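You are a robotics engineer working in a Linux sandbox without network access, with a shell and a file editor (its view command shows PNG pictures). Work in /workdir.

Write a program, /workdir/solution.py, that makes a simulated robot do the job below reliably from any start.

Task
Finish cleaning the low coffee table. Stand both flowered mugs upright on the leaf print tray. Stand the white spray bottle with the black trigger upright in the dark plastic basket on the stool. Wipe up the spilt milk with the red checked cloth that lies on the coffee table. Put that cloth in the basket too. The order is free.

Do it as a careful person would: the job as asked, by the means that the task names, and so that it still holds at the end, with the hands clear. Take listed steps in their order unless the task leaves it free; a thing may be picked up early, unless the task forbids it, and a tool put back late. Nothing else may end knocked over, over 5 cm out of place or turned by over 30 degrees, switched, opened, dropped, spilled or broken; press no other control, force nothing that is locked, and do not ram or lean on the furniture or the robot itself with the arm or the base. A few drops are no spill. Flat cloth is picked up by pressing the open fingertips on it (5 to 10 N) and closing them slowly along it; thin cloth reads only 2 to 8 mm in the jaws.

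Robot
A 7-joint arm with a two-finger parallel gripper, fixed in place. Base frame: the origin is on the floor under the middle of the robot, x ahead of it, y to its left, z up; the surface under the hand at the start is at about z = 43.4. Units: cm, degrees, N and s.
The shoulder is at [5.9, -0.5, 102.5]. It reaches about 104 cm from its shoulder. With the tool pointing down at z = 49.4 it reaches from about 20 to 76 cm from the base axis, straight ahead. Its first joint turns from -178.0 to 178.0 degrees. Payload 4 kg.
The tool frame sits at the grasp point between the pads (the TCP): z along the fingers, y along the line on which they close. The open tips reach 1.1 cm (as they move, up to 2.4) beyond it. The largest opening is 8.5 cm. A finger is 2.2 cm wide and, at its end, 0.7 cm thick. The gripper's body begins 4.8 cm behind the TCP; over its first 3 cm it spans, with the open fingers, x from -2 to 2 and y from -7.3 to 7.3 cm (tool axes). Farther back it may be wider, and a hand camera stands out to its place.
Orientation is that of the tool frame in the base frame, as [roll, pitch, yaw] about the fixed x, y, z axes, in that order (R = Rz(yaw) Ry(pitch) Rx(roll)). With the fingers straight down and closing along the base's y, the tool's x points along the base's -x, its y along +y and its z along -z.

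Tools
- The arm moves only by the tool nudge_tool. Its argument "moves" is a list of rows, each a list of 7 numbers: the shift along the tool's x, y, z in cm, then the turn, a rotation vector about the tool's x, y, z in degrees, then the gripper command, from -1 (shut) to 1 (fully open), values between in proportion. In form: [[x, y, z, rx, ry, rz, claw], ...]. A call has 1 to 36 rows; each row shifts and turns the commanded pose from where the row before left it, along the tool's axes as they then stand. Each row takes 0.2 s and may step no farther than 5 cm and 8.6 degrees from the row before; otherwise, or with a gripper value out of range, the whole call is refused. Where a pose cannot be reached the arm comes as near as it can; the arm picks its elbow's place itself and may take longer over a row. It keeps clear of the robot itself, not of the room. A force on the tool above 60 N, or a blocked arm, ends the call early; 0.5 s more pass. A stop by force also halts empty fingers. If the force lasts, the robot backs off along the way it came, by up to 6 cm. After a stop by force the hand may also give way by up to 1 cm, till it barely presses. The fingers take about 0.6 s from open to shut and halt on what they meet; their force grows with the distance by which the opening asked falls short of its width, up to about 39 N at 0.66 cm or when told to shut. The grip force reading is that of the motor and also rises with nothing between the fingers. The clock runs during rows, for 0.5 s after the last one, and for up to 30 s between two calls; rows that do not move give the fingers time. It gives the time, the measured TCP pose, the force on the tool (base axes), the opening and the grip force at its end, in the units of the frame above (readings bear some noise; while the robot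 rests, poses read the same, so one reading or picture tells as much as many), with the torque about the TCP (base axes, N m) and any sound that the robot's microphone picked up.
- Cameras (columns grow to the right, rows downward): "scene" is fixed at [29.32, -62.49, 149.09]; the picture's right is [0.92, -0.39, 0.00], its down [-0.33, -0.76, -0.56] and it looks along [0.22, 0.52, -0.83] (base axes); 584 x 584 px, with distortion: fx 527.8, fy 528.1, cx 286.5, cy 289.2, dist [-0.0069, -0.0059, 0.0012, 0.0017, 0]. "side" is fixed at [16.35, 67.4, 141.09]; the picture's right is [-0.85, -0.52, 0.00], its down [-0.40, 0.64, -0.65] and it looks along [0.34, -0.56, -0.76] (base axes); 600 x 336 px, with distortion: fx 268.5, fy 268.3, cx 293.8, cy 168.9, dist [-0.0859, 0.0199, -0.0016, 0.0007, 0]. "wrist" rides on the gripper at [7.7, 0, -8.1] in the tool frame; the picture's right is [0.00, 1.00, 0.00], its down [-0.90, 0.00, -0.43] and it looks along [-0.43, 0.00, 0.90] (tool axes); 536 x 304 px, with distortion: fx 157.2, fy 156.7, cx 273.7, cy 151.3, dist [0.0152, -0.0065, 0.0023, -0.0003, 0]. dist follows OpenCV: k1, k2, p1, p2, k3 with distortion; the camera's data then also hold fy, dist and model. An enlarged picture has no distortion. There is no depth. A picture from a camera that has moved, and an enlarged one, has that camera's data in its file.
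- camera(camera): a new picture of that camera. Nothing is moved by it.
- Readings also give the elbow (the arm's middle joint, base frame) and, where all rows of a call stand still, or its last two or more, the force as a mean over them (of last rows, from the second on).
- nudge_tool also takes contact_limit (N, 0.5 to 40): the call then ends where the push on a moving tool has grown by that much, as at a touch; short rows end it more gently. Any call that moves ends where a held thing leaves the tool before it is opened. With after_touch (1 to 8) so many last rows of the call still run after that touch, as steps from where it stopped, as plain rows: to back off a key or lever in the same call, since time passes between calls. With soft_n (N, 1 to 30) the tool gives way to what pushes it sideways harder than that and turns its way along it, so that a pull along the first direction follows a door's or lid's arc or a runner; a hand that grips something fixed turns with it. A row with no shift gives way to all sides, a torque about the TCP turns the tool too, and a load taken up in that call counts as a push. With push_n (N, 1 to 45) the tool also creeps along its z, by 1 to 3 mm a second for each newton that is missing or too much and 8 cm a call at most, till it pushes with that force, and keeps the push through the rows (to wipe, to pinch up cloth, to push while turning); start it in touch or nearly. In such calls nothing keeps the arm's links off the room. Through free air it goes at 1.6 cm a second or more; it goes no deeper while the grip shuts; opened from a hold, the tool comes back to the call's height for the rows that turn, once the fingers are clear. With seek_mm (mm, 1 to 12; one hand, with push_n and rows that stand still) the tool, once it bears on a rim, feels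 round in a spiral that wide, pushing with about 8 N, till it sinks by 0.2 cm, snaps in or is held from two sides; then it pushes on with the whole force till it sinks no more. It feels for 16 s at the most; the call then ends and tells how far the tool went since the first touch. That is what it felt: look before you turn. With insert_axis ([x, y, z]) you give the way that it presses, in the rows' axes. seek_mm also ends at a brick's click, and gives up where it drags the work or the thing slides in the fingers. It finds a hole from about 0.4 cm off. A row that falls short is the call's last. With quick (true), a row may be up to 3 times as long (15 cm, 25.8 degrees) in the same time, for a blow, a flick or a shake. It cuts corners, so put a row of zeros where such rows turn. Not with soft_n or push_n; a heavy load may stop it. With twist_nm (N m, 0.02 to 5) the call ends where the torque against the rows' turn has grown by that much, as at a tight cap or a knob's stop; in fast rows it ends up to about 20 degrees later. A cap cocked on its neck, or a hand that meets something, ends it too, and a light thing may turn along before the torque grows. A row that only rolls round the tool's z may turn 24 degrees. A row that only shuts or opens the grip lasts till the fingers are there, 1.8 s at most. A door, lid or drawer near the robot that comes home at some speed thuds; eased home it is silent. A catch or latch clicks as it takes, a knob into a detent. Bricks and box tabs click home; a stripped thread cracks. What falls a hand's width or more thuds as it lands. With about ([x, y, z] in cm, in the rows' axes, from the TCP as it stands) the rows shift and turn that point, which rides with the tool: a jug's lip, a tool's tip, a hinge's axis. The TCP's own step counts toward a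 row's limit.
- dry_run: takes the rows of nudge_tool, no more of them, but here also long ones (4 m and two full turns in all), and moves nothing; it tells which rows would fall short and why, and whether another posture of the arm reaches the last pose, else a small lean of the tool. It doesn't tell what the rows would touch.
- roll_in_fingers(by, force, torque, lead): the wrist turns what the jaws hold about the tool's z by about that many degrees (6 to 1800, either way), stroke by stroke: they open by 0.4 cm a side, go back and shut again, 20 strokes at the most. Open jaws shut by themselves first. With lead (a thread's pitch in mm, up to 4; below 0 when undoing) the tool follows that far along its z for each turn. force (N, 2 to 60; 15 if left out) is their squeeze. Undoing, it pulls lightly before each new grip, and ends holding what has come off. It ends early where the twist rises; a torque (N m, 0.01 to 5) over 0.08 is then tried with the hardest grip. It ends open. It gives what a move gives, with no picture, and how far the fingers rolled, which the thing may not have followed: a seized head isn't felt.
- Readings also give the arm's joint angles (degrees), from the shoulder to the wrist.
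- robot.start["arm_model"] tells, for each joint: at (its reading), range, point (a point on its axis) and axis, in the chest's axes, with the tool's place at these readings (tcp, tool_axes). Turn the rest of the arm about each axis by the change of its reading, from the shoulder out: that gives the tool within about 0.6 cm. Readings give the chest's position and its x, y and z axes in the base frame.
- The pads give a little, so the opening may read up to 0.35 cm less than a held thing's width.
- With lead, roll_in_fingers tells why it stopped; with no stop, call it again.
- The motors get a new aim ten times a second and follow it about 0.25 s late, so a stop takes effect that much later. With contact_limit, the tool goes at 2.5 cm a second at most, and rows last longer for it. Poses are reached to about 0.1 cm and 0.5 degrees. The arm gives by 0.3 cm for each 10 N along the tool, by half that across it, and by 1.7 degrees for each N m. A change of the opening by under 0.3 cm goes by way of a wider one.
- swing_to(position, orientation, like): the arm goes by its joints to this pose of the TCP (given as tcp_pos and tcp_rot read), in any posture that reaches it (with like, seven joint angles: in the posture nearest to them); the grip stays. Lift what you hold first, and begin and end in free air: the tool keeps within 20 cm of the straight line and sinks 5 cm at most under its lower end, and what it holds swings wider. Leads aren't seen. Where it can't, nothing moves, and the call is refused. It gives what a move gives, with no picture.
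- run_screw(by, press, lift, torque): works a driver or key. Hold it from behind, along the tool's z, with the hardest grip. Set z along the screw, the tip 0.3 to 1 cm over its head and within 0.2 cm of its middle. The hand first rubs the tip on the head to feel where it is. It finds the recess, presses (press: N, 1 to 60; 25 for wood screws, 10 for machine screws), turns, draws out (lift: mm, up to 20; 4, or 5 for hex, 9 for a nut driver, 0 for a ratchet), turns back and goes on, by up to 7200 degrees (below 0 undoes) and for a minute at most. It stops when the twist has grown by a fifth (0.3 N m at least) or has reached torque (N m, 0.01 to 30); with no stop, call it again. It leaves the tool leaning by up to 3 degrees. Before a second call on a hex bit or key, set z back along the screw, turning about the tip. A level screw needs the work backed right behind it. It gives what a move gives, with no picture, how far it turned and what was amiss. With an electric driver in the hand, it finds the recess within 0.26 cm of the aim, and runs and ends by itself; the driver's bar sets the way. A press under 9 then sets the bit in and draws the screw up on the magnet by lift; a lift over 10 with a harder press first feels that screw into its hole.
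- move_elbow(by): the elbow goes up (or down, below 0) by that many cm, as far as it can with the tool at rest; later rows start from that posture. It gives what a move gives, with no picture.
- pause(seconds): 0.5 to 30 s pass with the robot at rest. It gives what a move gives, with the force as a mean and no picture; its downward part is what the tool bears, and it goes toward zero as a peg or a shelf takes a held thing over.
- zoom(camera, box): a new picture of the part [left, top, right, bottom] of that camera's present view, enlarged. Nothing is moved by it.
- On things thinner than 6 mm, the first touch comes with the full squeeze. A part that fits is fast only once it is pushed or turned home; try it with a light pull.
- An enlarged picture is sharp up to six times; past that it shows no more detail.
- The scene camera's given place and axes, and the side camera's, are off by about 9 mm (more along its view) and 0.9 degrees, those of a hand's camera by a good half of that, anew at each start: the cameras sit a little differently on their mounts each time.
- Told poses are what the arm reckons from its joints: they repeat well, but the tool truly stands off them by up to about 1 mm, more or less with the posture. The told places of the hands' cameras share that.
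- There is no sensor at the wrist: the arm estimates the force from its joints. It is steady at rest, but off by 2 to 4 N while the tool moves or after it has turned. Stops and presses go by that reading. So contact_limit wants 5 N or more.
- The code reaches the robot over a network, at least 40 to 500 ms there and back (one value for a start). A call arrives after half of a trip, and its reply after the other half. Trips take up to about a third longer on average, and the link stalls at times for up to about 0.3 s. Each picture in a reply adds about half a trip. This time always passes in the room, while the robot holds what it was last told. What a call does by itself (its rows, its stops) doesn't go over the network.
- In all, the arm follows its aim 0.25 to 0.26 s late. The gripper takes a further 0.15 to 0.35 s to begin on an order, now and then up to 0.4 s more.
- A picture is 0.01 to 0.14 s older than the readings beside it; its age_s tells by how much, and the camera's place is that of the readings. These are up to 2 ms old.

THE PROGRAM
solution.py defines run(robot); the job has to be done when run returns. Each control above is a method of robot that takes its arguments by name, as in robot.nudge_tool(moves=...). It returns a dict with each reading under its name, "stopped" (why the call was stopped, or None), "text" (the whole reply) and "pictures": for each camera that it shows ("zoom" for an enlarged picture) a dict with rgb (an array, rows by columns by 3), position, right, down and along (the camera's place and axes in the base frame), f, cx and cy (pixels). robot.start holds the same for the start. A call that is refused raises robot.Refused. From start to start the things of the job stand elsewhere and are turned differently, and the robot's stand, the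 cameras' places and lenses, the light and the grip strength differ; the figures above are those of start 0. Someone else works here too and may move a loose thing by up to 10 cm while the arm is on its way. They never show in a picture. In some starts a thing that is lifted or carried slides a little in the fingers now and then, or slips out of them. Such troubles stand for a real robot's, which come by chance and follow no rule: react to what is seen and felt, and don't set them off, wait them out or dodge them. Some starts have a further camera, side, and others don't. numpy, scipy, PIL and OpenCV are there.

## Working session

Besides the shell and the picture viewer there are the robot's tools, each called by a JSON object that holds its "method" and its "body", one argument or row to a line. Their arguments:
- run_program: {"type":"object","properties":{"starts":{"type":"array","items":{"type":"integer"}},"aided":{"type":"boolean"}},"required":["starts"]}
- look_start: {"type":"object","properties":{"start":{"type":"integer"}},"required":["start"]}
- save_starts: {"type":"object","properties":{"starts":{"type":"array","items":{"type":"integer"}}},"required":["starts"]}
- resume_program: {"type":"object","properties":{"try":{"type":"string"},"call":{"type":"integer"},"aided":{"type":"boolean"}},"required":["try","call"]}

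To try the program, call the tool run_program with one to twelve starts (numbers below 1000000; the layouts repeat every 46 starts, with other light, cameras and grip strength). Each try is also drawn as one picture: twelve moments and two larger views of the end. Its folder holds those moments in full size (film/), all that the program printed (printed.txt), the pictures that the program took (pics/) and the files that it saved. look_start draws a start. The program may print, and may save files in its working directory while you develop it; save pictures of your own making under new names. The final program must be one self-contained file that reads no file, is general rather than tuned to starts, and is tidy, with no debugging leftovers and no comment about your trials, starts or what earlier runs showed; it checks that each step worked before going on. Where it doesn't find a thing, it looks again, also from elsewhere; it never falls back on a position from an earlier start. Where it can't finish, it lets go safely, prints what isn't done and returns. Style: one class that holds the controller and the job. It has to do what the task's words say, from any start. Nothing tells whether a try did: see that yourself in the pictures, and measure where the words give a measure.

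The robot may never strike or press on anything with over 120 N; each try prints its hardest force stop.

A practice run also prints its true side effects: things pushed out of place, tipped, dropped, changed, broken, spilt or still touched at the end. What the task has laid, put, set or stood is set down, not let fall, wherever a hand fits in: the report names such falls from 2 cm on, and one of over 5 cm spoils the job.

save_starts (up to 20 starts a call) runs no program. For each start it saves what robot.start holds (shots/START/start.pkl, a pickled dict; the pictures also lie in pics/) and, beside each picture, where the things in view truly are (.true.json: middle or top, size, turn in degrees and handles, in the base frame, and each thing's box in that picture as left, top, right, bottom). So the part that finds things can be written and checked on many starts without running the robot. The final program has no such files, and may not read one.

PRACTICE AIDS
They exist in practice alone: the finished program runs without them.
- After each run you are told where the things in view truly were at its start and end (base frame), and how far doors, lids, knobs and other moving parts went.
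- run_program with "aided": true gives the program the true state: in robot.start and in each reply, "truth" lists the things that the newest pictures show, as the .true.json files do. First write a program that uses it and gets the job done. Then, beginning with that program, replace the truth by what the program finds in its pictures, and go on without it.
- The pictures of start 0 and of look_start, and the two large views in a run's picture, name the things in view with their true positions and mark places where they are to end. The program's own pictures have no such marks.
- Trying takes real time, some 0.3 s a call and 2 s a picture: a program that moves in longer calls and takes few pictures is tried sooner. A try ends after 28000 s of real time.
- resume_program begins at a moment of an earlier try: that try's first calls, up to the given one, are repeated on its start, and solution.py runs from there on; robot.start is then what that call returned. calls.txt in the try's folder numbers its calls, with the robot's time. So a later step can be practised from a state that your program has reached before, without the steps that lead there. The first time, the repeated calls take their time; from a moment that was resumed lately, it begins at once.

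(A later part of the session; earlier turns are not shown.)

```bash
cd /workdir/dev; cat src/geom.py; sed -n 1,420p src/job.py
```

```text
"""Clear the coffee table: mugs onto the tray, spray bottle into the basket,
milk wiped up with the cloth, cloth into the basket.

Lengths are in cm and angles in degrees, in the robot's base frame.
"""
import itertools
from contextlib import suppress
from types import SimpleNamespace

import cv2
import numpy as np
from scipy import ndimage
from scipy.optimize import least_squares
from scipy.spatial import KDTree
from scipy.spatial.transform import Rotation

# The things.
TABLE_Z = 43.4
FLOOR_COLOUR = np.array([162.0, 156.0, 131.0])
MUG_RADIUS, MUG_HEIGHT, HANDLE_REACH = 3.78, 8.5, 7.55
BOTTLE_RADIUS, BOTTLE_HEIGHT, HEAD_WIDTH = 4.4, 21.6, 1.9
TRAY_RIM_Z, TRAY_FLOOR_Z, TRAY_FLOOR = 45.0, 43.7, (13.5, 6.8)
BASKET_RIM_Z, BASKET_FLOOR_Z, BASKET_FLOOR, BASKET_LIP = 56.5, 45.3, (10.7, 7.3), 0.75

# Outlines from above. box: half length, half width and corner radius; rise: height over the
# thing's foot; contrast: paler (1) or darker (-1) than what is round it; step: grid of the
# search; filled: share of the inside that is white (if paler) or black (if darker).
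SHAPES = {
    "tray": SimpleNamespace(box=(17.5, 10.0, 5.5), rise=1.6, contrast=1, step=0.7, filled=0.2),
    "basket": SimpleNamespace(box=(13.0, 9.6, 3.2), rise=11.2, contrast=-1, step=0.7, filled=0.6),
    "mug": SimpleNamespace(box=(MUG_RADIUS,) * 3, rise=MUG_HEIGHT, contrast=1, step=0.25),
    "bottle": SimpleNamespace(box=(3.9,) * 3, rise=10.0, contrast=1, step=0.4),
    "stand": SimpleNamespace(box=(12.5, 17.5, 0.5), rise=74.5),
}

# Grasps. rise: height over the thing's foot; width: what the fingers then read; opening: how wide
# they come and go; and the turns of the thing against the hand's heading, the leans and the tilts that serve.
GRIPS = {
    "mug": SimpleNamespace(rise=5.7, width=7.3, opening=8.5, turns=(-50, -30, -15, 0, 15, 30, 50),
                           leans=range(0, 46, 5), tilts=(0,)),
    "bottle": SimpleNamespace(rise=20.4, width=2.1, opening=8.0, turns=(-40, -28, -15, 0, 15, 28, 40),
                              leans=range(0, 51, 10), tilts=range(-15, 16, 3)),
    "cloth": SimpleNamespace(rise=2.5, width=0.1, opening=3.0),
}
# The least and the greatest lean at which the hand can stand a mug on the table.
STANDING_LEANS = (-46, 68)
# Radius of the view that a held thing hides, and the height of its top over the fingers.
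BULK = {"mug": (4.2, 3.0), "bottle": (4.8, -8.0), "cloth": (6.0, -3.0)}
# Gap under a carried thing, which may have slid down in the fingers.
HEADROOM = 5.5
TRAIL_Z = 114.0
TUMBLE_WRIST_Z = 116.0
MOST_TUMBLES = 3

# The arm and the hand.
SHOULDER = np.array([6.0, 0.0, 102.5])
HAND_LENGTH = 31.0
WRIST_NEAR, WRIST_FAR = 26.0, 72.6
HAND_CAMERA = np.array([7.7, 0.0, -8.1])
FULL_OPENING = 8.5
STAND = SimpleNamespace(kind="stand", xy=np.array([4.2, 5.2]), yaw=0.0, z=0.0)
UP = np.array([0.0, 0.0, 1.0])


# ---------------------------------------------------------------- geometry

def changed(record, **fields):
    return SimpleNamespace(**{**vars(record), **fields})


def wrap(angle):
    return (angle + 180.0) % 360.0 - 180.0


def unit(angle):
    """Level unit vector(s) of a direction."""
    angle = np.radians(angle)
    return np.stack([np.cos(angle), np.sin(angle)], -1)


def bearing(vector):
    return float(np.degrees(np.arctan2(vector[1], vector[0])))


def norm(vectors):
    return np.linalg.norm(vectors, axis=-1)


def turned(points, angle):
    """Level points turned about the origin."""
    cos, sin = unit(angle)
    return np.asarray(points, float) @ np.array([[cos, sin], [-sin, cos]])


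def at_height(points, z):
    points = np.asarray(points, float)[..., :2]
    return np.concatenate([points, np.broadcast_to(z, points.shape[:-1])[..., None]], -1)


def inset(points, thing, half):
    """How far points lie inside a rectangle of these half sizes round a thing."""
    return (np.asarray(half[:2]) - abs(turned(np.asarray(points)[..., :2] - thing.xy, -thing.yaw))).min(-1)


def polar(point):
    """Distance and bearing of a point as seen from the shoulder."""
    offset = np.asarray(point)[:2] - SHOULDER[:2]
    return float(norm(offset)), bearing(offset)


def from_polar(distance, angle):
    return SHOULDER[:2] + distance * unit(angle)


def pose(point, heading, lean=0.0, tilt=0.0):
    """A hand pose. The camera side faces `heading`; from straight down, the
    fingers swing that way by `lean` and sideways by `tilt`."""
    return np.array([*point, heading, lean, tilt], float)


def axes(hand):
    """Rotation matrix of a hand pose."""
    heading, lean, tilt = hand[3:]
    return Rotation.from_euler("ZXY", [heading, 180.0 + tilt, lean], degrees=True).as_matrix()


def pose_of(point, matrix):
    heading, tilt, lean = Rotation.from_matrix(matrix * [1, -1, -1]).as_euler("ZXY", degrees=True)
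    return pose(point, heading, -lean, tilt)


def raised(hand, z):
    return np.r_[hand[:2], z, hand[3:]]


def wrist_of(hand):
    return hand[:3] - HAND_LENGTH * axes(hand)[:, 2]


def twist(hand):
    """Heading of the hand against the direction in which the arm stretches."""
    return wrap(hand[3] - polar(hand)[1])


def strain(hand):
    """How awkward a pose is for the arm; infinite when out of reach."""
    wrist = wrist_of(hand)
    stretch = norm(wrist - SHOULDER)
    if not WRIST_NEAR < stretch < WRIST_FAR or polar(wrist)[0] < 22 or abs(twist(hand)) > 125:
        return np.inf
    return (twist(hand) / 70) ** 2 + 0.4 * max(0.0, stretch - 70) + 0.4 * max(0.0, 30 - stretch)


def within_reach(hand):
    """The pose, shifted along the arm if the wrist could not get there."""
    hand = hand.copy()
    offset = wrist_of(hand) - SHOULDER
    stretch = np.clip(norm(offset), WRIST_NEAR, WRIST_FAR)
    level = np.sqrt(max(stretch ** 2 - offset[2] ** 2, 1.0))
    hand[:2] += offset[:2] * (level / norm(offset[:2]) - 1)
    return hand


def arc(start, end):
    """Poses along a way that bends round the robot."""
    first, last = (np.array([*polar(h), h[2], twist(h), h[4], h[5]]) for h in (start, end))
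    steps = np.linspace(first, last, 25)[1:-1]
    wide = np.minimum(*(end[0] + 0.5 * abs(steps[:, 1] - end[1]) for end in (first, last)))
    steps[:, 0] = np.maximum(steps[:, 0], np.minimum(wide, 38.0))
    way = [within_reach(pose([*from_polar(distance, angle), z], angle + turn, lean, tilt))
           for distance, angle, z, turn, lean, tilt in steps]
    return [start, *way, end]


def timed(way, speed):
    """A way as poses 0.2 s apart; a fast one starts and ends softly."""
    way = np.array(way)
    way[:, 3] = np.unwrap(way[:, 3], period=360)
    legs = np.diff(way, axis=0)
    run = np.r_[0, np.cumsum(np.maximum(norm(legs[:, :3]) / speed, norm(legs[:, 3:]) / 34) / 0.2 + 1e-9)]
    steps = np.convolve(np.ones(int(np.ceil(run[-1]))), np.ones(1 if speed < 5 else 3))
    marks = np.r_[0, np.cumsum(steps)] / steps.sum() * run[-1]
    return np.stack([np.interp(marks, run, column) for column in way.T], -1)


def hand_balls(opening):
    """Balls (x, y, z, radius) in the tool frame that cover the hand."""
    side = [(0, opening / 2 + 0.3, 0.5, 1.1), (0, opening / 2 + 0.6, -1.5, 1.3),
            (0, opening / 2 + 1.3, -3.5, 1.6), (0, 3.2 + opening / 4, -6.6, 2.1),
            (0, 4.0, -9.0, 2.4), (5.5, 2.8, -16.0, 2.6)]
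    middle = [(0, 0, -9.5, 4.0), (0, 0, -14, 4.6), (0, 0, -20, 4.8), (0, 0, -26, 4.8), (0, 0, -32, 5.5),
              (8.3, 0, -9.3, 3.2), (-5.5, 0, -13.0, 3.0)]
    return np.array(side + [(x, -y, z, r) for x, y, z, r in side] + middle)


def posts(thing):
    """Upright cylinders (x, y, radius, top) that cover a thing."""
    if thing.kind in ("tray", "basket", "stand"):
        shape = SHAPES[thing.kind]
        points, normals = rounded_box(*shape.box, 1.5)
        return [(*point, 0.6, thing.z + shape.rise) for point in thing.xy + turned(points - 0.4 * normals, thing.yaw)]
    parts = {"mug": [(0, MUG_RADIUS, MUG_HEIGHT), (4.8, 0.9, 7.8), (6.7, 0.9, 7.6)],
             "bottle": [(0, BOTTLE_RADIUS, 12.5), (-2.2, 1.4, BOTTLE_HEIGHT), (0, 1.7, BOTTLE_HEIGHT),
                        (2.8, 1.3, BOTTLE_HEIGHT), (5.2, 1.3, BOTTLE_HEIGHT)]}[thing.kind]
    return [(*(thing.xy + out * unit(thing.yaw)), radius, thing.z + top) for out, radius, top in parts]


def clearance(hand, opening, obstacles):
    """Smallest gap between the hand and a list of posts."""
    if not len(obstacles):
        return np.inf
    balls, obstacles = hand_balls(opening), np.asarray(obstacles)
    centres = hand[:3] + balls[:, :3] @ axes(hand).T
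    beside = norm(centres[:, None, :2] - obstacles[:, :2]) - obstacles[:, 2]
    above = centres[:, None, 2] - obstacles[:, 3]
    return float((np.hypot(beside.clip(0), above.clip(0)) - balls[:, 3:]).min())


def over_stand(hand):
    """Cost of a pose that is close over the robot's own stand."""
    return 3.0 * max(0.0, 9.0 + inset(hand, STAND, SHAPES["stand"].box))


def held_turn(thing, grasp):
    """Direction of a thing against the hand that holds it; the pads turn the bottle's head square."""
    turn = wrap(thing.yaw - grasp[3])
    return 180.0 * round(turn / 180) if thing.kind == "bottle" else turn


def crowding(gap):
    """Cost of passing something with this gap."""
    return 2.0 * max(0.0, 2.0 - gap) ** 2 + (30.0 if gap < 0.3 else 0.0)


def rounded_box(half_length, half_width, corner, spacing):
    """Evenly spaced points and outward normals round a rounded rectangle."""
    angles = np.concatenate([np.linspace(q, q + 90, 16) for q in (0, 90, 180, 270)])
    signs = np.repeat([(1, 1), (-1, 1), (-1, -1), (1, -1)], 16, 0)
    normals = unit(angles)
    ring = np.hstack([signs * (half_length - corner, half_width - corner) + corner * normals, normals])
    ring = np.vstack([ring, ring[:1]])
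    run = np.r_[0, np.cumsum(norm(np.diff(ring[:, :2], axis=0)))]
    marks = np.linspace(0, run[-1], int(run[-1] / spacing), endpoint=False)
    ring = np.stack([np.interp(marks, run, column) for column in ring.T], -1)
    return ring[:, :2], ring[:, 2:]



# ---------------------------------------------------------------- the robot at work

class TableCleaner:
    """Moves the arm, looks through the hand's camera and does the job.

    A step that doesn't work raises RuntimeError; `attempt` then frees the hand and tries again.
    """

    def __init__(self, robot):
        self.robot = robot
        self.reading = robot.start
        self.aim = self.measured()
        self.opening = FULL_OPENING
        self.load = None
        self.gains, self.camera_shift = np.ones(3, np.float32), np.zeros(3)
        view = self.look()
        self.camera = changed(view, eye=(view.eye - self.aim[:3]) @ axes(self.aim), axes=axes(self.aim).T @ view.axes)
        self.table = self.tray = self.basket = self.bottle = self.cloth = self.spill = None
        self.mugs = []
        self.tie = None  # the side of the bottle, counted from its nozzle, on which the cloth is caught
        self.dropped = None
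        self.wiped = False

    # -- moving

    def measured(self):
        matrix = Rotation.from_euler("xyz", self.reading["tcp_rot"], degrees=True).as_matrix()
        return pose_of(self.reading["tcp_pos"], matrix)

    def rows(self, way):
        """The rows that lead from each pose to the next."""
        claw = 2 * self.opening / FULL_OPENING - 1
        return [np.r_[(end[:3] - start[:3]) @ axes(start),
                      Rotation.from_matrix(axes(start).T @ axes(end)).as_rotvec(degrees=True), claw].round(5).tolist()
                for start, end in zip(way, way[1:])]

    def send(self, rows, **options):
        """Run rows until they end or are stopped."""
        for first in range(0, len(rows), 36):
            self.reading = self.robot.nudge_tool(moves=rows[first:first + 36], **options)
            if self.load and ("left the tool" in self.reading["text"]
                              or self.reading["gripper_width"] < self.load.grip.width / 2):
                self.aim, self.dropped = self.measured(), self.load.thing
                self.unload()
                raise RuntimeError(f"the {self.dropped.kind} slipped out of the fingers")
            if self.reading["stopped"]:
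                break

    def follow(self, way, speed, **options):
        """Move through poses at a speed in cm/s; tell whether the hand got to the last."""
        way = timed([self.aim, *way], speed)
        self.send(self.rows(way), **options)
        miss = self.measured() - way[-1]
        miss[3:] = wrap(miss[3:])
        arrived = not self.reading["stopped"] and norm(miss[:3]) < 1.5 and norm(miss[3:]) < 4
        self.aim = way[-1] + miss * (0.25 if arrived and "push_n" not in options else 1.0)
        return arrived

    def go(self, way, speed=12.0):
        if not self.follow(way, speed):
            raise RuntimeError("the hand was held up on its way")

    def feel_way(self, goal):
        """Move slowly to a pose, stopping at a touch; tell whether the way was free."""
        return any(self.follow([goal], 2.5, contact_limit=12) for _ in range(2))

    def touch_down(self, z):
        """Lower the hand till it or its load bears on something, which is expected at height z."""
        goal = raised(self.aim, z - 1.5)
        if self.aim[2] > z + HEADROOM + 0.2 and not self.feel_way(raised(goal, z + HEADROOM)):
            raise RuntimeError("something is in the way under the hand")
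        for limit in (7, 9, 9, 9, 11):
            before = self.aim[2]
            if self.follow([goal], 1.3, contact_limit=limit):
                break
            if self.aim[2] < z + 0.4 or (limit > 7 and before - self.aim[2] < 0.3):
                return
        raise RuntimeError("nothing is felt under the hand")

    def can_follow(self, way):
        way = timed([self.aim, *way], 25.0)
        way = way[np.unique(np.linspace(0, len(way) - 1, 36).round().astype(int))]
        return "fall short" not in self.robot.dry_run(moves=self.rows(way))["text"]

    def standing(self):
        """The known things that stand in the hand's way."""
        things = [*self.mugs, self.bottle, self.tray, self.basket]
        return [thing for thing in things if thing and not (self.load and thing is self.load.thing)]

    def obstacles(self, but=None):
        return np.array([post for thing in [STAND, *self.standing()] if thing is not but for post in posts(thing)])

    def clear_height(self, track):
        """The height at which the hand and its load pass over all that stands near a track."""
        tops = [top for thing in self.standing() for x, y, radius, top in posts(thing)
                if norm(np.asarray(track)[:, :2] - (x, y)).min() < radius + 16]
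        return max([TRAY_RIM_Z, *tops]) + HEADROOM + (self.load.hang if self.load else 0.5)

    def way_to(self, goal):
        z = self.clear_height(arc(self.aim, goal))
        return [*arc(*(within_reach(raised(end, max(z, end[2]))) for end in (self.aim, goal))), goal]

    def travel(self, goal):
        *over, goal = self.way_to(goal)
        speed = 15.0 if self.load else 24.0
< truncated lines 354-386 >
...aim = self.measured() if self.reading["stopped"] else hand
                break

    def grip(self, opening, steps=1, **options):
        """Bring the fingers to an opening; gives the width at which they halt."""
        rows = []
        for self.opening in [*np.linspace(self.opening, opening, steps + 1)[1:], opening, opening]:
            rows += self.rows([self.aim, self.aim])
        self.send(rows, **options)
        return self.reading["gripper_width"]

    def unload(self):
        """Note that the load is now where the hand is."""
        thing = self.load.thing
        thing.xy, thing.z = self.aim[:2].copy(), self.ground(self.aim)
        thing.yaw = self.aim[3] + held_turn(thing, self.load.grasp)
        self.load = None

    def release(self):
        """Open the fingers and take the hand back and up."""
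        opening, self.dropped = self.load.grip.opening, None
        self.unload()
        self.opening = max(self.reading["gripper_width"] - 0.7, 0.0)
        self.grip(opening, 4)
        back = self.aim - np.r_[axes(self.aim)[:, 2], 0, 0, 0] * (7.0 if abs(self.aim[4]) > 55 else 0.0)
        self.go([within_reach(back), within_reach(raised(back, self.aim[2] + 8))], 8.0)

    # -- looking

    def look(self, centre=None, radius=None):
        """A view from the hand, enlarged round a point if one is given."""
        hand, box = self.measured(), None
        if centre is not None:
            ring = at_height(centre[:2] + radius * unit(np.arange(0, 360, 30)), centre[2])
            pixels = project(self.camera, (ring - hand[:3]) @ axes(hand)).clip(0, self.camera.free.shape[::-1])
            if 40 < np.ptp(pixels, axis=0).min() < 240:
                box = [*map(int, pixels.min(0)), *map(int, pixels.max(0))]
        reply = self.robot.zoom(camera="wrist", box=box) if box else self.robot.camera(camera="wrist")
        view = view_of(reply["pictures"]["zoom" if box else "wrist"], hand, self.reading["gripper_width"])
        view.colours *= self.gains
        view.eye += view.axes @ self.camera_shift
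        if self.load:
            radius, top = BULK[self.load.thing.kind]
            ring = hand[:2] + radius * unit(np.arange(0, 360, 20))
            hide(view, np.vstack([at_height(ring, hand[2] - self.load.hang), at_height(ring, hand[2] + top)]))
        return view

    def look_at(self, thing, margin):
        shape = SHAPES[thing.kind]
        return self.look(at_height(thing.xy, thing.z + shape.rise), shape.box[0] + margin)

    def hover(self, point, z):
        """Bring the camera to height z over a point, or short of it to look past a load."""
        distance, angle = polar(point)
        options = []
        for heading in angle + np.arange(-100, 101, 20):
            for lean in [self.load.grasp[4]] if self.load else range(0, 41, 8):
                short = 34 * np.tan(np.radians(0.75 * lean + 4)) if self.load else 0.0
                for out in (0, 3, 6, 10, 15, -3, -6, -10, -15, -22, -30):
                    hand = pose([*(from_polar(distance + out, angle) - short * unit(heading)), z], heading, lean)
                    hand[:3] -= axes(hand) @ self.camera.eye
                    cost = abs(out) + 0.15 * abs(lean - 12) + 0.05 * abs(heading - angle)
                    options.append((cost + strain(hand) + over_stand(hand), hand))
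        self.go_over(options)

    def go_over(self, options):
        """Go to the best of (cost, pose) pairs, or as much higher as the things round it call for."""
        self.go(self.way_to(self.best_of(options, lambda hand: self.way_to(hand)[:-1]))[:-1],
                15.0 if self.load else 24.0)

    def sweep(self, distance=55.0, turn=0.0):
        """Views of everything within reach, from stops along an arc."""
        self.swing_out()
        views = []
        for angle in np.linspace(-81, 81, 7) * (1 if self.aim[1] < 0 else -1):
            self.travel(pose([*from_polar(distance, angle), 92], angle + turn, 15))
            views.append(self.look())
        return views

    def guesses(self, views, kind):
        """Where views of the whole place suggest things of a kind, the likeliest first."""
        if kind == "basket":
            found = candidates(views, kind, BASKET_FLOOR_Z, np.array([30.0, 0.0]), 90, 6)
            return [thing for thing in found if polar(thing.xy)[0] > 30 and thing.score > 0.25]
        found = candidates(views, kind, TABLE_Z, self.table.xy, 65, 6)
        return [thing for thing in found if inset(thing.xy, self.table, self.table.half) > 0 and thing.score > 0.25]

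    def recognise(self, thing, views):
        """Bring what is known of a thing up to date from views; tell whether they show it upright."""
        found = sightings(views, thing, 14.0)
        if thing.kind == "mug":
            others = [other for other in self.mugs if other is not thing]
            found = [mug for mug in found if all(norm(mug.xy - other.xy) > 4 for other in others)]
            found.sort(key=lambda mug: norm(mug.xy - thing.xy))
        if found and (not self.load or has_moved(found[0], thing)):
            vars(thing).update(vars(found[0]))
        return bool(found)

    def inspect(self, thing, aside=(0.0, 0.0)):
        """Look at a thing from above; tell whether it is there."""
        for _ in range(3):
            over = thing.xy + aside
            if thing.kind in GRIPS:
                thing.z = self.ground(thing.xy)
            self.hover(over, 82.0 if thing.kind == "mug" else 90.0)
            if not self.recognise(thing, [self.look_at(thing, 10)]):
                return False
            if norm(thing.xy - over) < 4:
                break
            aside = (0.0, 0.0)
        return True

    def locate(self, thing):
        """Find a thing again: where it was, from the sides, and at last anywhere."""
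        if thing.kind == "mug" and thing is self.dropped:
            self.right_mug(thing)
        if any(self.inspect(thing, aside) for aside in ((0, 0), (0, 9), (0, -9))):
            return
        known = thing.xy
        for guess in [] if self.load else self.guesses(self.sweep(), thing.kind)[:3]:
            thing.xy, thing.yaw = guess.xy, guess.yaw
            if self.inspect(thing):
                return
        thing.xy, self.dropped = known, self.dropped or thing
        raise RuntimeError(f"no upright {thing.kind} is in sight")

    def glance(self, thing):
        """The thing as it shows from where the hand is; None unless it is seen to be in its known place."""
        seen = fitted(thing, [self.look_at(thing, 4)])
        return seen if seen.weaker_support > 0.4 and not has_moved(seen, thing) else None

    def calibrate(self, mug):
        """Measure where the camera sits by looking at a mug with the hand turned three ways."""
        views = []
        for turn in (-80, 0, 80):
            distance, angle = polar(mug.xy)
            hand = pose([*from_polar(np.clip(distance, 42, 68), angle), 82], angle + turn, 10)
            hand[:3] -= axes(hand) @ self.camera.eye
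            self.follow(self.way_to(hand), 24.0)
            views.append(self.look_at(mug, 6))
        shift = camera_shift(views, mug)
        if shift is not None:
            self.camera_shift += shift
        return shift is not None

    def survey(self):
        """Find the table and all the things, looking again from elsewhere while one is missing."""
        for distance, turn in ((55, 0), (62, 45), (46, -45)):
            views = self.sweep(distance, turn)
            gains = colour_gains(views)
            self.gains, views = self.gains * gains, [changed(view, colours=view.colours * gains) for view in views]
            self.table = self.table or find_table(views)
            if not self.table:
                continue
            mugs = self.guesses(views, "mug")
            if not self.camera_shift.any():
                any(self.calibrate(mug) for mug in 2 * sorted(mugs[:2], key=lambda mug: abs(polar(mug.xy)[0] - 55)))
            for mug in mugs:
                if len(self.mugs) < 2 and self.inspect(mug):
                    self.mugs.append(changed(mug, lifts=0))
            for kind in ("tray", "bottle", "basket"):
                if not getattr(self, kind):
                    setattr(self, kind, next(filter(self.inspect, self.guesses(views, kind)[:3]), None))
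            self.cloth = self.cloth or find_cloth(views, self.table.xy, 65)
            self.spill = self.spill or find_spill(views, self.table, self.standing())
            if len(self.standing()) == 5 and self.cloth and self.spill:
                self.locate_cloth()
                if self.touches_cloth(self.bottle):
                    self.tie = bearing(self.cloth.xy - self.bottle.xy) - self.bottle.yaw
                return
        raise RuntimeError("not all the things of the job are in sight")

    def locate_cloth(self):
        """Find the cloth on the table again: where it was, else anywhere."""
        self.hover(self.cloth.xy, 90.0)
        found = find_cloth([self.look(at_height(self.cloth.xy, TABLE_Z), 27)], self.cloth.xy, 30)
        found = found or find_cloth(self.sweep(), self.table.xy, 80)
        if not found or inset(found.xy, self.table, self.table.half) < 0:
            raise RuntimeError("the cloth isn't on the table")
        vars(self.cloth).update(vars(found))

    def views_round(self, centre, turns, z):
        """Slanting views of a point of the table from height z, with the hand turned these ways as far as it can be."""
        views, angle = [], polar(centre)[1]
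        for wish in turns:
            options = []
            for turn, lean in itertools.product(range(-120, 121, 10), (20, 28, 36)):
                hand = pose([*(centre - 20 * unit(angle + turn)), z], angle + turn, lean)
                cost = 0.06 * abs(turn - wish) + 0.05 * abs(lean - 28) + 20 * (turn * np.sign(wish) < min(abs(wish), 20))
                options.append((cost + strain(hand) + over_stand(hand), hand))
            self.go_over(options)
            views.append(self.look(at_height(centre, TABLE_Z + 2), 15))
        return views

    def milk_left(self):
        """The milk that lies round the place of the spill, seen from two sides."""
        return find_milk(self.views_round(self.spill.xy, (-40, 40), 76), self.spill.xy, 15, self.table, self.standing())

    # -- judging

    def ground(self, point):
        """Height of what a thing at this point stands on."""
        for holder, z in ((self.basket, BASKET_FLOOR_Z), (self.tray, TRAY_FLOOR_Z)):
            if holder and inset(point, holder, SHAPES[holder.kind].box) > 0:
                return z
        return TABLE_Z

    def home(self, thing):
        return self.tray if thing.kind == "mug" else self.basket

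    def is_home(self, thing):
        return inset(thing.xy, self.home(thing), TRAY_FLOOR if thing.kind == "mug" else BASKET_FLOOR) > 3.4

    def touches_cloth(self, thing, gap=0.8):
        parts = posts(thing)[:1] if thing.kind == "bottle" else posts(thing)
        return any(norm(self.cloth.points - (x, y)).min() < radius + gap for x, y, radius, _ in parts)

    def free_spot(self, near, room, reach=(42, 62), taken=()):
        """A point of the table with room round it, at a distance within `reach`, and as near as may be."""
        points = cells_round(self.table.xy, 60, 2).reshape(-1, 2)
        taken = KDTree(np.vstack([self.obstacles()[:, :2], self.tray.xy, self.spill.points, *taken]))
        gap = np.minimum(inset(points, self.table, self.table.half), taken.query(points)[0])
        distance = norm(points - SHOULDER[:2])
        return points[((room - gap).clip(0) + abs(distance - distance.clip(*reach)) + 0.1 * norm(points - near)).argmin()]

    def cloth_on_table(self):
        return [self.cloth.points] if self.ground(self.cloth.xy) == TABLE_Z else []

    def cloth_is_stowed(self):
        """Look whether the cloth lies in the basket, with none of it over the rim."""
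        self.locate(self.basket)
        cloth = find_cloth([self.look_at(self.basket, 6)], self.basket.xy, 20, BASKET_RIM_Z, 10.0)
        return bool(cloth) and inset(cloth.points, self.basket, SHAPES["basket"].box).min() > 0.3

    # -- mugs and bottle

    def trail_of(self, thing):
        return self.tie if thing is self.bottle else None

    def carrying_height(self, thing):
        """Height of the hand from which it lowers a thing into its place."""
        if self.trail_of(thing) is not None:
            return TRAIL_Z
        return (TRAY_FLOOR_Z + MUG_HEIGHT if thing.kind == "mug" else BASKET_RIM_Z) + GRIPS[thing.kind].rise + HEADROOM

    def places(self, thing, grasp):
        """(cost, pose) pairs for setting a thing down at home, with its handle or nozzle out of the way."""
        home, mug, trail = self.home(thing), thing.kind == "mug", self.trail_of(thing)
        obstacles, options = self.obstacles(but=thing), []
        for side in (home.yaw, home.yaw + 180):
            point = at_height(home.xy + (6.3 if mug else 5.0) * unit(side), self.ground(home.xy) + GRIPS[thing.kind].rise)
            if mug and any(norm(other.xy - point[:2]) < 9 for other in self.mugs if other is not thing):
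                continue
            for heading in polar(point)[1] + np.arange(-120, 121, 10):
                hand = pose(point, heading, grasp[4])
                cost = strain(hand) + strain(raised(hand, self.carrying_height(thing)))
                if cost < np.inf:
                    facing = heading + held_turn(thing, grasp) - side
                    cost += 6 * max(0.0, -unit(facing)[0]) if trail is None else 20 * (1 + unit(facing + trail)[0])
                    options.append((cost + crowding(clearance(hand, GRIPS[thing.kind].opening, obstacles)), hand))
        return options

    def grasps(self, thing):
        """(cost, pose) pairs for taking a mug round its wall or the bottle by its head."""
        grip, obstacles, options = GRIPS[thing.kind], self.obstacles(but=thing), []
        for lean, side in itertools.product(grip.leans, (0, 180)):
            found = []
            for turn, tilt in itertools.product(grip.turns, grip.tilts):
                hand = pose(at_height(thing.xy, thing.z + grip.rise), thing.yaw + side - turn, lean, tilt)
                cost = strain(hand) + 0.08 * lean + 0.5 * abs(tilt) + 4 * unit(turn)[1] ** 2
                if cost < np.inf:
                    gap = min(clearance(raised(hand, hand[2] + up), grip.opening, obstacles) for up in (0, 4, 8))
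                    found.append((cost + crowding(gap), hand))
            for cost, hand in sorted(found, key=lambda option: option[0])[:3]:
                options.append((cost + min([np.inf, *(place[0] for place in self.places(thing, hand))]), hand))
        return options

    def rated(self, hand, opening, but=None):
        """Cost of a pose, for the arm and for the things round the hand."""
        cost = strain(hand)
        return cost + crowding(clearance(hand, opening, self.obstacles(but))) if cost < np.inf else cost
```

```bash
cd /workdir/dev; sed -n 100,145p src/job.py; echo .......; sed -n 420,760p src/job.py
```

```text
    def way_to(self, goal):
        z = self.clear_height(arc(self.aim, goal))
        return [*arc(*(within_reach(raised(end, max(z, end[2]))) for end in (self.aim, goal))), goal]

    def travel(self, goal):
        *over, goal = self.way_to(goal)
        speed = 15.0 if self.load else 24.0
        if over[-1][2] < goal[2] + 1:
            self.go([*over, goal], speed)
        else:
            self.go(over, speed)
            self.go([goal])

    def best_of(self, options, way):
        """Of (cost, pose) pairs, the cheapest pose whose way the arm can follow."""
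        joints = self.reading["joint angles"]
        if not self.load and (abs(joints[2]) > 60 or abs(joints[4]) > 90):
            self.swing_out()
        tried = []
        for cost, hand in sorted(options, key=lambda option: option[0]):
            if cost == np.inf or len(tried) == 25:
                break
            if all(norm(wrap(hand - other)) > 9 for other in tried):
                if self.can_follow(way(hand)):
                    return hand
                tried.append(hand)
        raise RuntimeError("the arm can't get there")

    def swing_out(self):
        """Take up the posture with the elbow up and the camera on the far side of the hand."""
        if self.aim[2] < 79:
            self.follow([within_reach(raised(self.aim, 80))], 15.0)
        angle = polar(self.aim)[1]
        for distance in (55, 50, 60):
            hand = pose([*from_polar(distance, angle), 92], angle, 15)
            with suppress(self.robot.Refused):
                self.reading = self.robot.swing_to(
                    position=hand[:3].tolist(), like=[angle, 29, 0, 94, 0, 42, 0],
                    orientation=Rotation.from_matrix(axes(hand)).as_euler("xyz", degrees=True).tolist())
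                self.aim = self.measured() if self.reading["stopped"] else hand
                break

    def grip(self, opening, steps=1, **options):
        """Bring the fingers to an opening; gives the width at which they halt."""
        rows = []
.......
        return cost + crowding(clearance(hand, opening, self.obstacles(but))) if cost < np.inf else cost

    def approach(self, options, grip):
        """Bring the open hand over the best of (cost, pose) pairs, and give that pose."""
        self.opening = grip.opening
        grasp = self.best_of(options, lambda hand: [*self.way_to(raised(hand, hand[2] + 7)), hand])
        self.travel(raised(grasp, grasp[2] + 7))
        return grasp

    def take_hold(self, thing, grip, grasp):
        if not self.feel_way(grasp) and self.aim[2] > grasp[2] + 1.5:
            raise RuntimeError(f"the fingers met something on their way round the {thing.kind}")
        self.grip(grip.width - 0.4, 6)
        if not -0.7 < self.grip(0.0) - grip.width < 1.2:
            raise RuntimeError(f"the {thing.kind} isn't between the fingers")
        self.load = SimpleNamespace(thing=thing, grip=grip, grasp=grasp, hang=grip.rise)

    def pick_up(self, thing, options):
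        """Take hold of an upright thing; gives up, with False, if it has been moved meanwhile."""
        grasp = self.approach(options, GRIPS[thing.kind])
        seen = self.glance(thing)
        if seen:
            if thing.kind == "mug":
                grasp[:2] = (seen.xy + thing.xy) / 2
            self.take_hold(thing, GRIPS[thing.kind], grasp)
        return bool(seen)

    def put_down(self, spot, rise, heading, lean):
        """Set the load down on the table, with the hand's heading as near as may be to the given one."""
        hands = [pose([*spot, TABLE_Z + rise], heading + turn, lean) for turn in range(-180, 180, 10)]
        options = [(self.rated(hand, FULL_OPENING) + 0.04 * abs(hand[3] - heading), hand) for hand in hands]
        place = self.best_of(options, self.way_to)
        self.travel(raised(place, place[2] + HEADROOM))
        self.touch_down(place[2])
        self.release()

    def carry_home(self, places, z):
        """Take the load to height z over the best of the places that `places` gives, and give that
        place. If the tray or basket has been moved meanwhile, follow it."""
        home, confirmed = self.home(self.load.thing), False
        for _ in range(4):
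            place = self.best_of(places(), lambda hand: [*self.way_to(within_reach(raised(hand, z))), hand])
            self.travel(within_reach(raised(place, z)))
            if confirmed or self.glance(home):
                return place
            before = changed(home)
            self.locate(home)
            confirmed = not has_moved(home, before)
        raise RuntimeError(f"the {home.kind} doesn't keep still")

    def tumble(self, spot):
        """Tip the held mug mouth downward over a spot and roll it to and fro, so that a cloth
        caught on its wall works off over the rim."""
        def tipped(lean):
            return within_reach(pose([*spot, TUMBLE_WRIST_Z - HAND_LENGTH * unit(lean)[0]], polar(spot)[1], lean))

        self.go(arc(within_reach(raised(self.aim, 70)), tipped(20)), 10.0)
        for sense in (1, -1):
            for lean, rolls in ((110, (165, -330, 330, -165)), (150, (90, -180, 90)), (20, ())):
                self.go([tipped(step) for step in np.linspace(self.aim[4], lean, 9)], 20.0)
                self.send([[0, 0, 0, 0, 0, float(sense * step), -1] for roll in rolls
                           for step in np.diff(np.linspace(0, roll, abs(roll) // 22 + 2))])
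        self.go([within_reach(pose([*spot, 60], polar(spot)[1], self.load.grasp[4]))])
        self.cloth.xy = spot

    def free_mug(self, mug):
        """Stand a mug clear of the cloth, working the cloth off it if it comes along."""
        grip = GRIPS["mug"]
        for _ in range(MOST_TUMBLES + 4):
            self.opening = FULL_OPENING
            self.locate_cloth()
            self.locate(mug)
            if not self.touches_cloth(mug, 3.5):
                return
            if mug.lifts > (MOST_TUMBLES if self.tie is None else 0):
                break
            away = bearing(mug.xy - self.cloth.points[norm(self.cloth.points - mug.xy) < 12].mean(0))
            hands = [pose([*mug.xy, mug.z + grip.rise], mug.yaw + side - turn, lean)
                     for side, turn, lean in itertools.product((0, 180), grip.turns, grip.leans)]
            if self.pick_up(mug, [(self.rated(hand, grip.opening, mug) + 0.3 * hand[4] - 8 * unit(hand[3] - away)[0], hand)
                                  for hand in hands]):
                taken, heading = self.cloth.points, self.aim[3]
                if mug.lifts:
                    self.tumble(self.free_spot(mug.xy, 24, (56, 72)))
                    taken = cells_round(self.cloth.xy, 14, 2).reshape(-1, 2)
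                spot = self.free_spot(mug.xy, 15, taken=[taken])
                heading += bearing(spot - self.cloth.xy) - away
                self.put_down(spot, grip.rise, heading, self.load.grasp[4])
                mug.lifts += 1
        raise RuntimeError("the cloth is caught on the mug")

    def stand_up(self, mug, fallen):
        """Take a fallen mug across its axis and stand it on a free spot. If the hand can't
        come at it in the right way for that, lay it there with its mouth towards the robot."""
        grip, top = GRIPS["mug"], bearing(fallen.axis)

        def upended(hand):
            """The lean at which the hand stands the mug down, and how far that leaves it from upright."""
            sideways, _, along = fallen.axis @ axes(hand)
            lean = bearing([-along, sideways])
            return np.clip(lean, *STANDING_LEANS), abs(lean - np.clip(lean, *STANDING_LEANS))

        options = []
        for side, over_mouth, spin in itertools.product((0, 180), range(-55, 46, 5), range(-30, 31, 6)):
            square = axes(pose(fallen.middle, top + side, -over_mouth * unit(side)[0]))
            point = fallen.middle + (1.3 if square[:, 2] @ fallen.axis < 0.36 else -1.0) * fallen.axis
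            hand = pose_of(point, Rotation.from_rotvec(spin * fallen.axis, degrees=True).as_matrix() @ square)
            lean, miss = upended(hand)
            cost = 0.3 * miss + 0.1 * abs(spin) + 0.03 * abs(lean - 30)
            options.append((cost + self.rated(hand, grip.opening, mug), hand))
        grasp = self.approach(options, grip)
        self.take_hold(mug, grip, grasp)
        spot, (lean, miss) = self.free_spot(mug.xy, 16, (52, 64), self.cloth_on_table()), upended(grasp)
        if miss > 12:
            self.put_down(spot, 3.5, polar(spot)[1] + 180 + grasp[3] - top, grasp[4])
        else:
            self.go([within_reach(pose(grasp[:3] + up * UP, grasp[3], 0.4 * grasp[4] + 0.6 * lean)) for up in (13, 20)], 8.0)
            self.put_down(spot, grip.rise, grasp[3], lean)

    def right_mug(self, mug):
        """See how a mug that may have fallen has come to rest, and stand it up if need be."""
        others = [other for other in self.mugs if other is not mug]
        for _ in range(3):
            self.hover(mug.xy, 82.0)
            views = [self.look(at_height(mug.xy + 12 * way, TABLE_Z + 4), 12) for way in unit(np.arange(0, 360, 60))]
            if not self.recognise(mug, views):
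                mug.xy = most_flowers(views, mug.xy, 22, others)
            views = self.views_round(mug.xy, (-120, 0, 120), 66)
            fallen = not self.recognise(mug, views) and mug_pose(views, most_flowers(views, mug.xy, 8, others))
            if not fallen or fallen.axis[2] > unit(10)[0]:
                return
            mug.xy = fallen.middle[:2]
            self.stand_up(mug, fallen)

    def set_down(self):
        """Carry a mug or the bottle home and stand it there."""
        thing, grasp = self.load.thing, self.load.grasp
        z = self.carrying_height(thing)
        self.go([raised(grasp, grasp[2] + 3), within_reach(raised(grasp, z))], 8.0)
        if self.trail_of(thing) is not None:
            self.load.hang = z - BASKET_RIM_Z - HEADROOM
        place = self.carry_home(lambda: self.places(thing, grasp), z)
        if self.trail_of(thing) is not None:
            inward = np.r_[unit(bearing(self.basket.xy - place[:2])), 0, 0, 0, 0]
            self.go([within_reach(raised(place + across * inward, place[2] + up))
                     for across, up in ((3, z - place[2]), (3, 30), (7, 18), (7, 12), (0, 7))], 8.0)
        self.touch_down(place[2])
        self.release()

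    def put_away(self, thing):
        """Stand a mug on the tray or the bottle in the basket, and see that it stands there."""
        for _ in range(4):
            self.opening = FULL_OPENING
            self.locate(self.home(thing))
            for other in self.mugs:
                if other is not thing and norm(other.xy - thing.xy) < 25:
                    self.inspect(other)
            self.locate(thing)
            if self.is_home(thing) and thing is not self.dropped:
                return
            if self.pick_up(thing, self.grasps(thing)):
                self.set_down()
        raise RuntimeError(f"the {thing.kind} doesn't stay where it is put")

    # -- cloth and milk

    def upright_hand(self, points, z, opening):
        """(cost, pose) pairs for a hand that is to work at all these points, posed at the first."""
        obstacles, options = self.obstacles(), []
        for turn, lean in itertools.product(range(-120, 121, 10), range(0, 45, 5)):
            hands = [pose([*point, z], polar(points[0])[1] + turn, lean) for point in points]
            cost = max(map(strain, hands)) + 0.15 * lean
            if cost < np.inf:
                options.append((cost + crowding(min(clearance(hand, opening, obstacles) for hand in hands)), hands[0]))
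        return options

    def pinch_cloth(self):
        """Pinch up the cloth at its middle or, if the bottle may hang on it, at the side towards the milk."""
        for _ in range(3):
            self.opening = FULL_OPENING
            self.locate_cloth()
            inner = self.cloth.points[self.cloth.depth > min(4.5, 0.7 * self.cloth.depth.max())]
            point = inner[norm(inner - (self.cloth if self.tie is None else self.spill).xy).argmin()]
            self.opening = 7.0
            grasp = self.best_of(self.upright_hand([point], TABLE_Z + 1.5, self.opening),
                                 lambda hand: [*self.way_to(raised(hand, 58)), hand])
            self.travel(raised(grasp, 58))
            if cloth_cells([self.look()], cells_round(point, 3.0, 0.3), TABLE_Z + 0.3).mean() > 0.5:
                break
        self.go([raised(grasp, grasp[2] + 3.5)], 10.0)
        self.touch_down(grasp[2])
        width = self.grip(0.0, 14, push_n=8)
        self.aim = self.measured()
        if width < GRIPS["cloth"].width:
            raise RuntimeError("the fingers didn't catch the cloth")
        hang = max(norm(self.cloth.points - point).max(), 18.0 if self.cloth.depth.max() > 9 else 32.0)
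        self.load = SimpleNamespace(thing=self.cloth, grip=GRIPS["cloth"], grasp=self.aim, hang=hang)

    def wipe(self, milk):
        """Rub the cloth over the milk in a spiral, out and back in."""
        centre, radius = cv2.minEnclosingCircle(np.float32(milk.points))
        radius = np.clip(radius, 3.0, 9.0)
        angles = np.arange(0, 360 * (radius / 1.7 + 2.5), 15.0)
        spread = np.minimum(1.7 * angles, 3.4 * (angles[-1] - angles)).clip(0, 360 * radius) / 360
        track = turned(centre + spread[:, None] * unit(angles) - self.table.xy, -self.table.yaw)
        track = self.table.xy + turned(track.clip(3.5 - self.table.half, self.table.half - 3.5), self.table.yaw)
        options = self.upright_hand(track[::7], TABLE_Z + GRIPS["cloth"].rise, 0.5)
        if self.tie is None:
            hand = self.best_of(options, self.way_to)
            self.travel(raised(hand, hand[2] + self.load.hang))
        else:
            hand = self.best_of(options, lambda hand: arc(self.aim, hand))
            self.go(arc(raised(self.aim, 51), raised(hand, 51)), 6.0)
        self.go([raised(hand, hand[2] + 3.5)], 10.0)
        self.touch_down(hand[2] + 0.4)
        self.follow([np.r_[point, self.aim[2], hand[3:]] for point in track], 7.0, push_n=6)
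        if self.reading["stopped"]:
            raise RuntimeError("the cloth was held up on the table")
        self.wiped = True

    def lay_aside(self):
        """Lay the cloth down beside the wiped place, and see whether it has drawn the bottle along."""
        pull = bearing(self.spill.xy - self.bottle.xy)
        spots = [self.spill.xy + 14 * unit(pull + turn) for turn in (-100, 100)]
        spot = max(spots, key=lambda point: inset(point, self.table, self.table.half))
        end = within_reach(np.r_[spot, 50.0, self.aim[3:]])
        self.go([raised(self.aim, 50), end], 6.0)
        self.release()
        stood, self.opening = self.bottle.xy, FULL_OPENING
        self.bottle.xy = stood + 8 * unit(pull)
        self.locate(self.bottle)
        caught = norm(self.bottle.xy - self.spill.xy) < 27
        self.tie = bearing(spot - self.bottle.xy) - self.bottle.yaw if caught else None

    def wipe_up(self):
        """Wipe till no milk is left."""
        for _ in range(4):
            milk = self.milk_left()
            if milk.area < 0.6:
                if self.wiped:
                    return
                milk = self.spill = find_spill(self.sweep(), self.table, self.standing()) or self.spill
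            if not self.load:
                self.pinch_cloth()
            self.wipe(milk)
            if self.tie is not None:
                self.lay_aside()
        raise RuntimeError("milk is still on the table")

    def cloth_places(self):
        """(cost, pose) pairs for laying the cloth in the half of the basket that the bottle leaves free."""
        along = unit(self.basket.yaw)
        point = self.basket.xy - 4.8 * np.sign((self.bottle.xy - self.basket.xy) @ along) * along
        return [(cost + 5 * abs(unit(hand[3]) @ along), hand)
                for cost, hand in self.upright_hand([point], BASKET_FLOOR_Z + 7, GRIPS["cloth"].opening)]

    def stow_cloth(self):
        """Lay the cloth in the basket, and see that all of it is inside."""
        for _ in range(3):
            if not self.load:
                self.opening = FULL_OPENING
                if self.cloth_is_stowed():
                    return
                if self.tie is not None and not self.is_home(self.bottle):
                    break
                self.tie = None
                self.pinch_cloth()
            place = self.carry_home(self.cloth_places, BASKET_RIM_Z + self.load.hang + HEADROOM)
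            self.go([raised(place, self.aim[2] - 5), raised(place, place[2] + 5)], 8.0)
            self.feel_way(place)
            self.release()
        raise RuntimeError("the cloth doesn't lie in the basket")

    # -- the job

    def let_go(self):
        """Free the hand: put back what it holds, and take it up."""
        self.aim = self.measured()
        if self.load:
            grasp = self.load.grasp
            with suppress(RuntimeError, self.robot.Refused):
                if self.load.thing is not self.cloth or self.tie is None:
                    self.follow(self.way_to(raised(grasp, grasp[2] + HEADROOM)), 12.0)
                    self.touch_down(grasp[2])
        with suppress(RuntimeError, self.robot.Refused):
            if self.load:
                self.release()
            self.grip(min(max(self.opening, self.reading["gripper_width"] + 3), FULL_OPENING), 3)
            self.follow([within_reach(raised(self.aim, max(self.aim[2], 74)))], 10.0)

    def attempt(self, name, step, *arguments):
        """Do a step, several times over if need be; tell whether it is done."""
        for _ in range(5):
            try:
                step(*arguments)
                return True
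            except (RuntimeError, self.robot.Refused) as trouble:
                print(f"{name}: {trouble}")
                self.let_go()
        return False

    def steps(self):
        """The parts of the job in order. A bottle that has caught the cloth waits till the milk is gone."""
        bottle = [("bottle into the basket", self.put_away, self.bottle)]
        mugs = []
        for mug in sorted(self.mugs, key=self.touches_cloth):
            mugs += [("mug off the cloth", self.free_mug, mug)] * self.touches_cloth(mug)
            mugs += [("mug onto the tray", self.put_away, mug)]
        milk = [("milk wiped up", self.wipe_up)]
        cloth = [("cloth into the basket", self.stow_cloth)]
        return (bottle + mugs + milk if self.tie is None else mugs + milk + bottle) + cloth

    def work(self):
        if not self.attempt("looking round", self.survey):
            print("Not done: the whole job")
            return
        steps, done = self.steps(), []
        for name, step, *things in steps:
            done.append(self.attempt(name, step, *things))
            if step == self.free_mug and not done[-1]:
                break
        for worked, (name, step, *things) in itertools.zip_longest(done, steps):
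            if not worked or (step == self.put_away and not self.attempt(name, step, *things)):
                print(f"Not done: {name}")


def run(robot):
    TableCleaner(robot).work()
```

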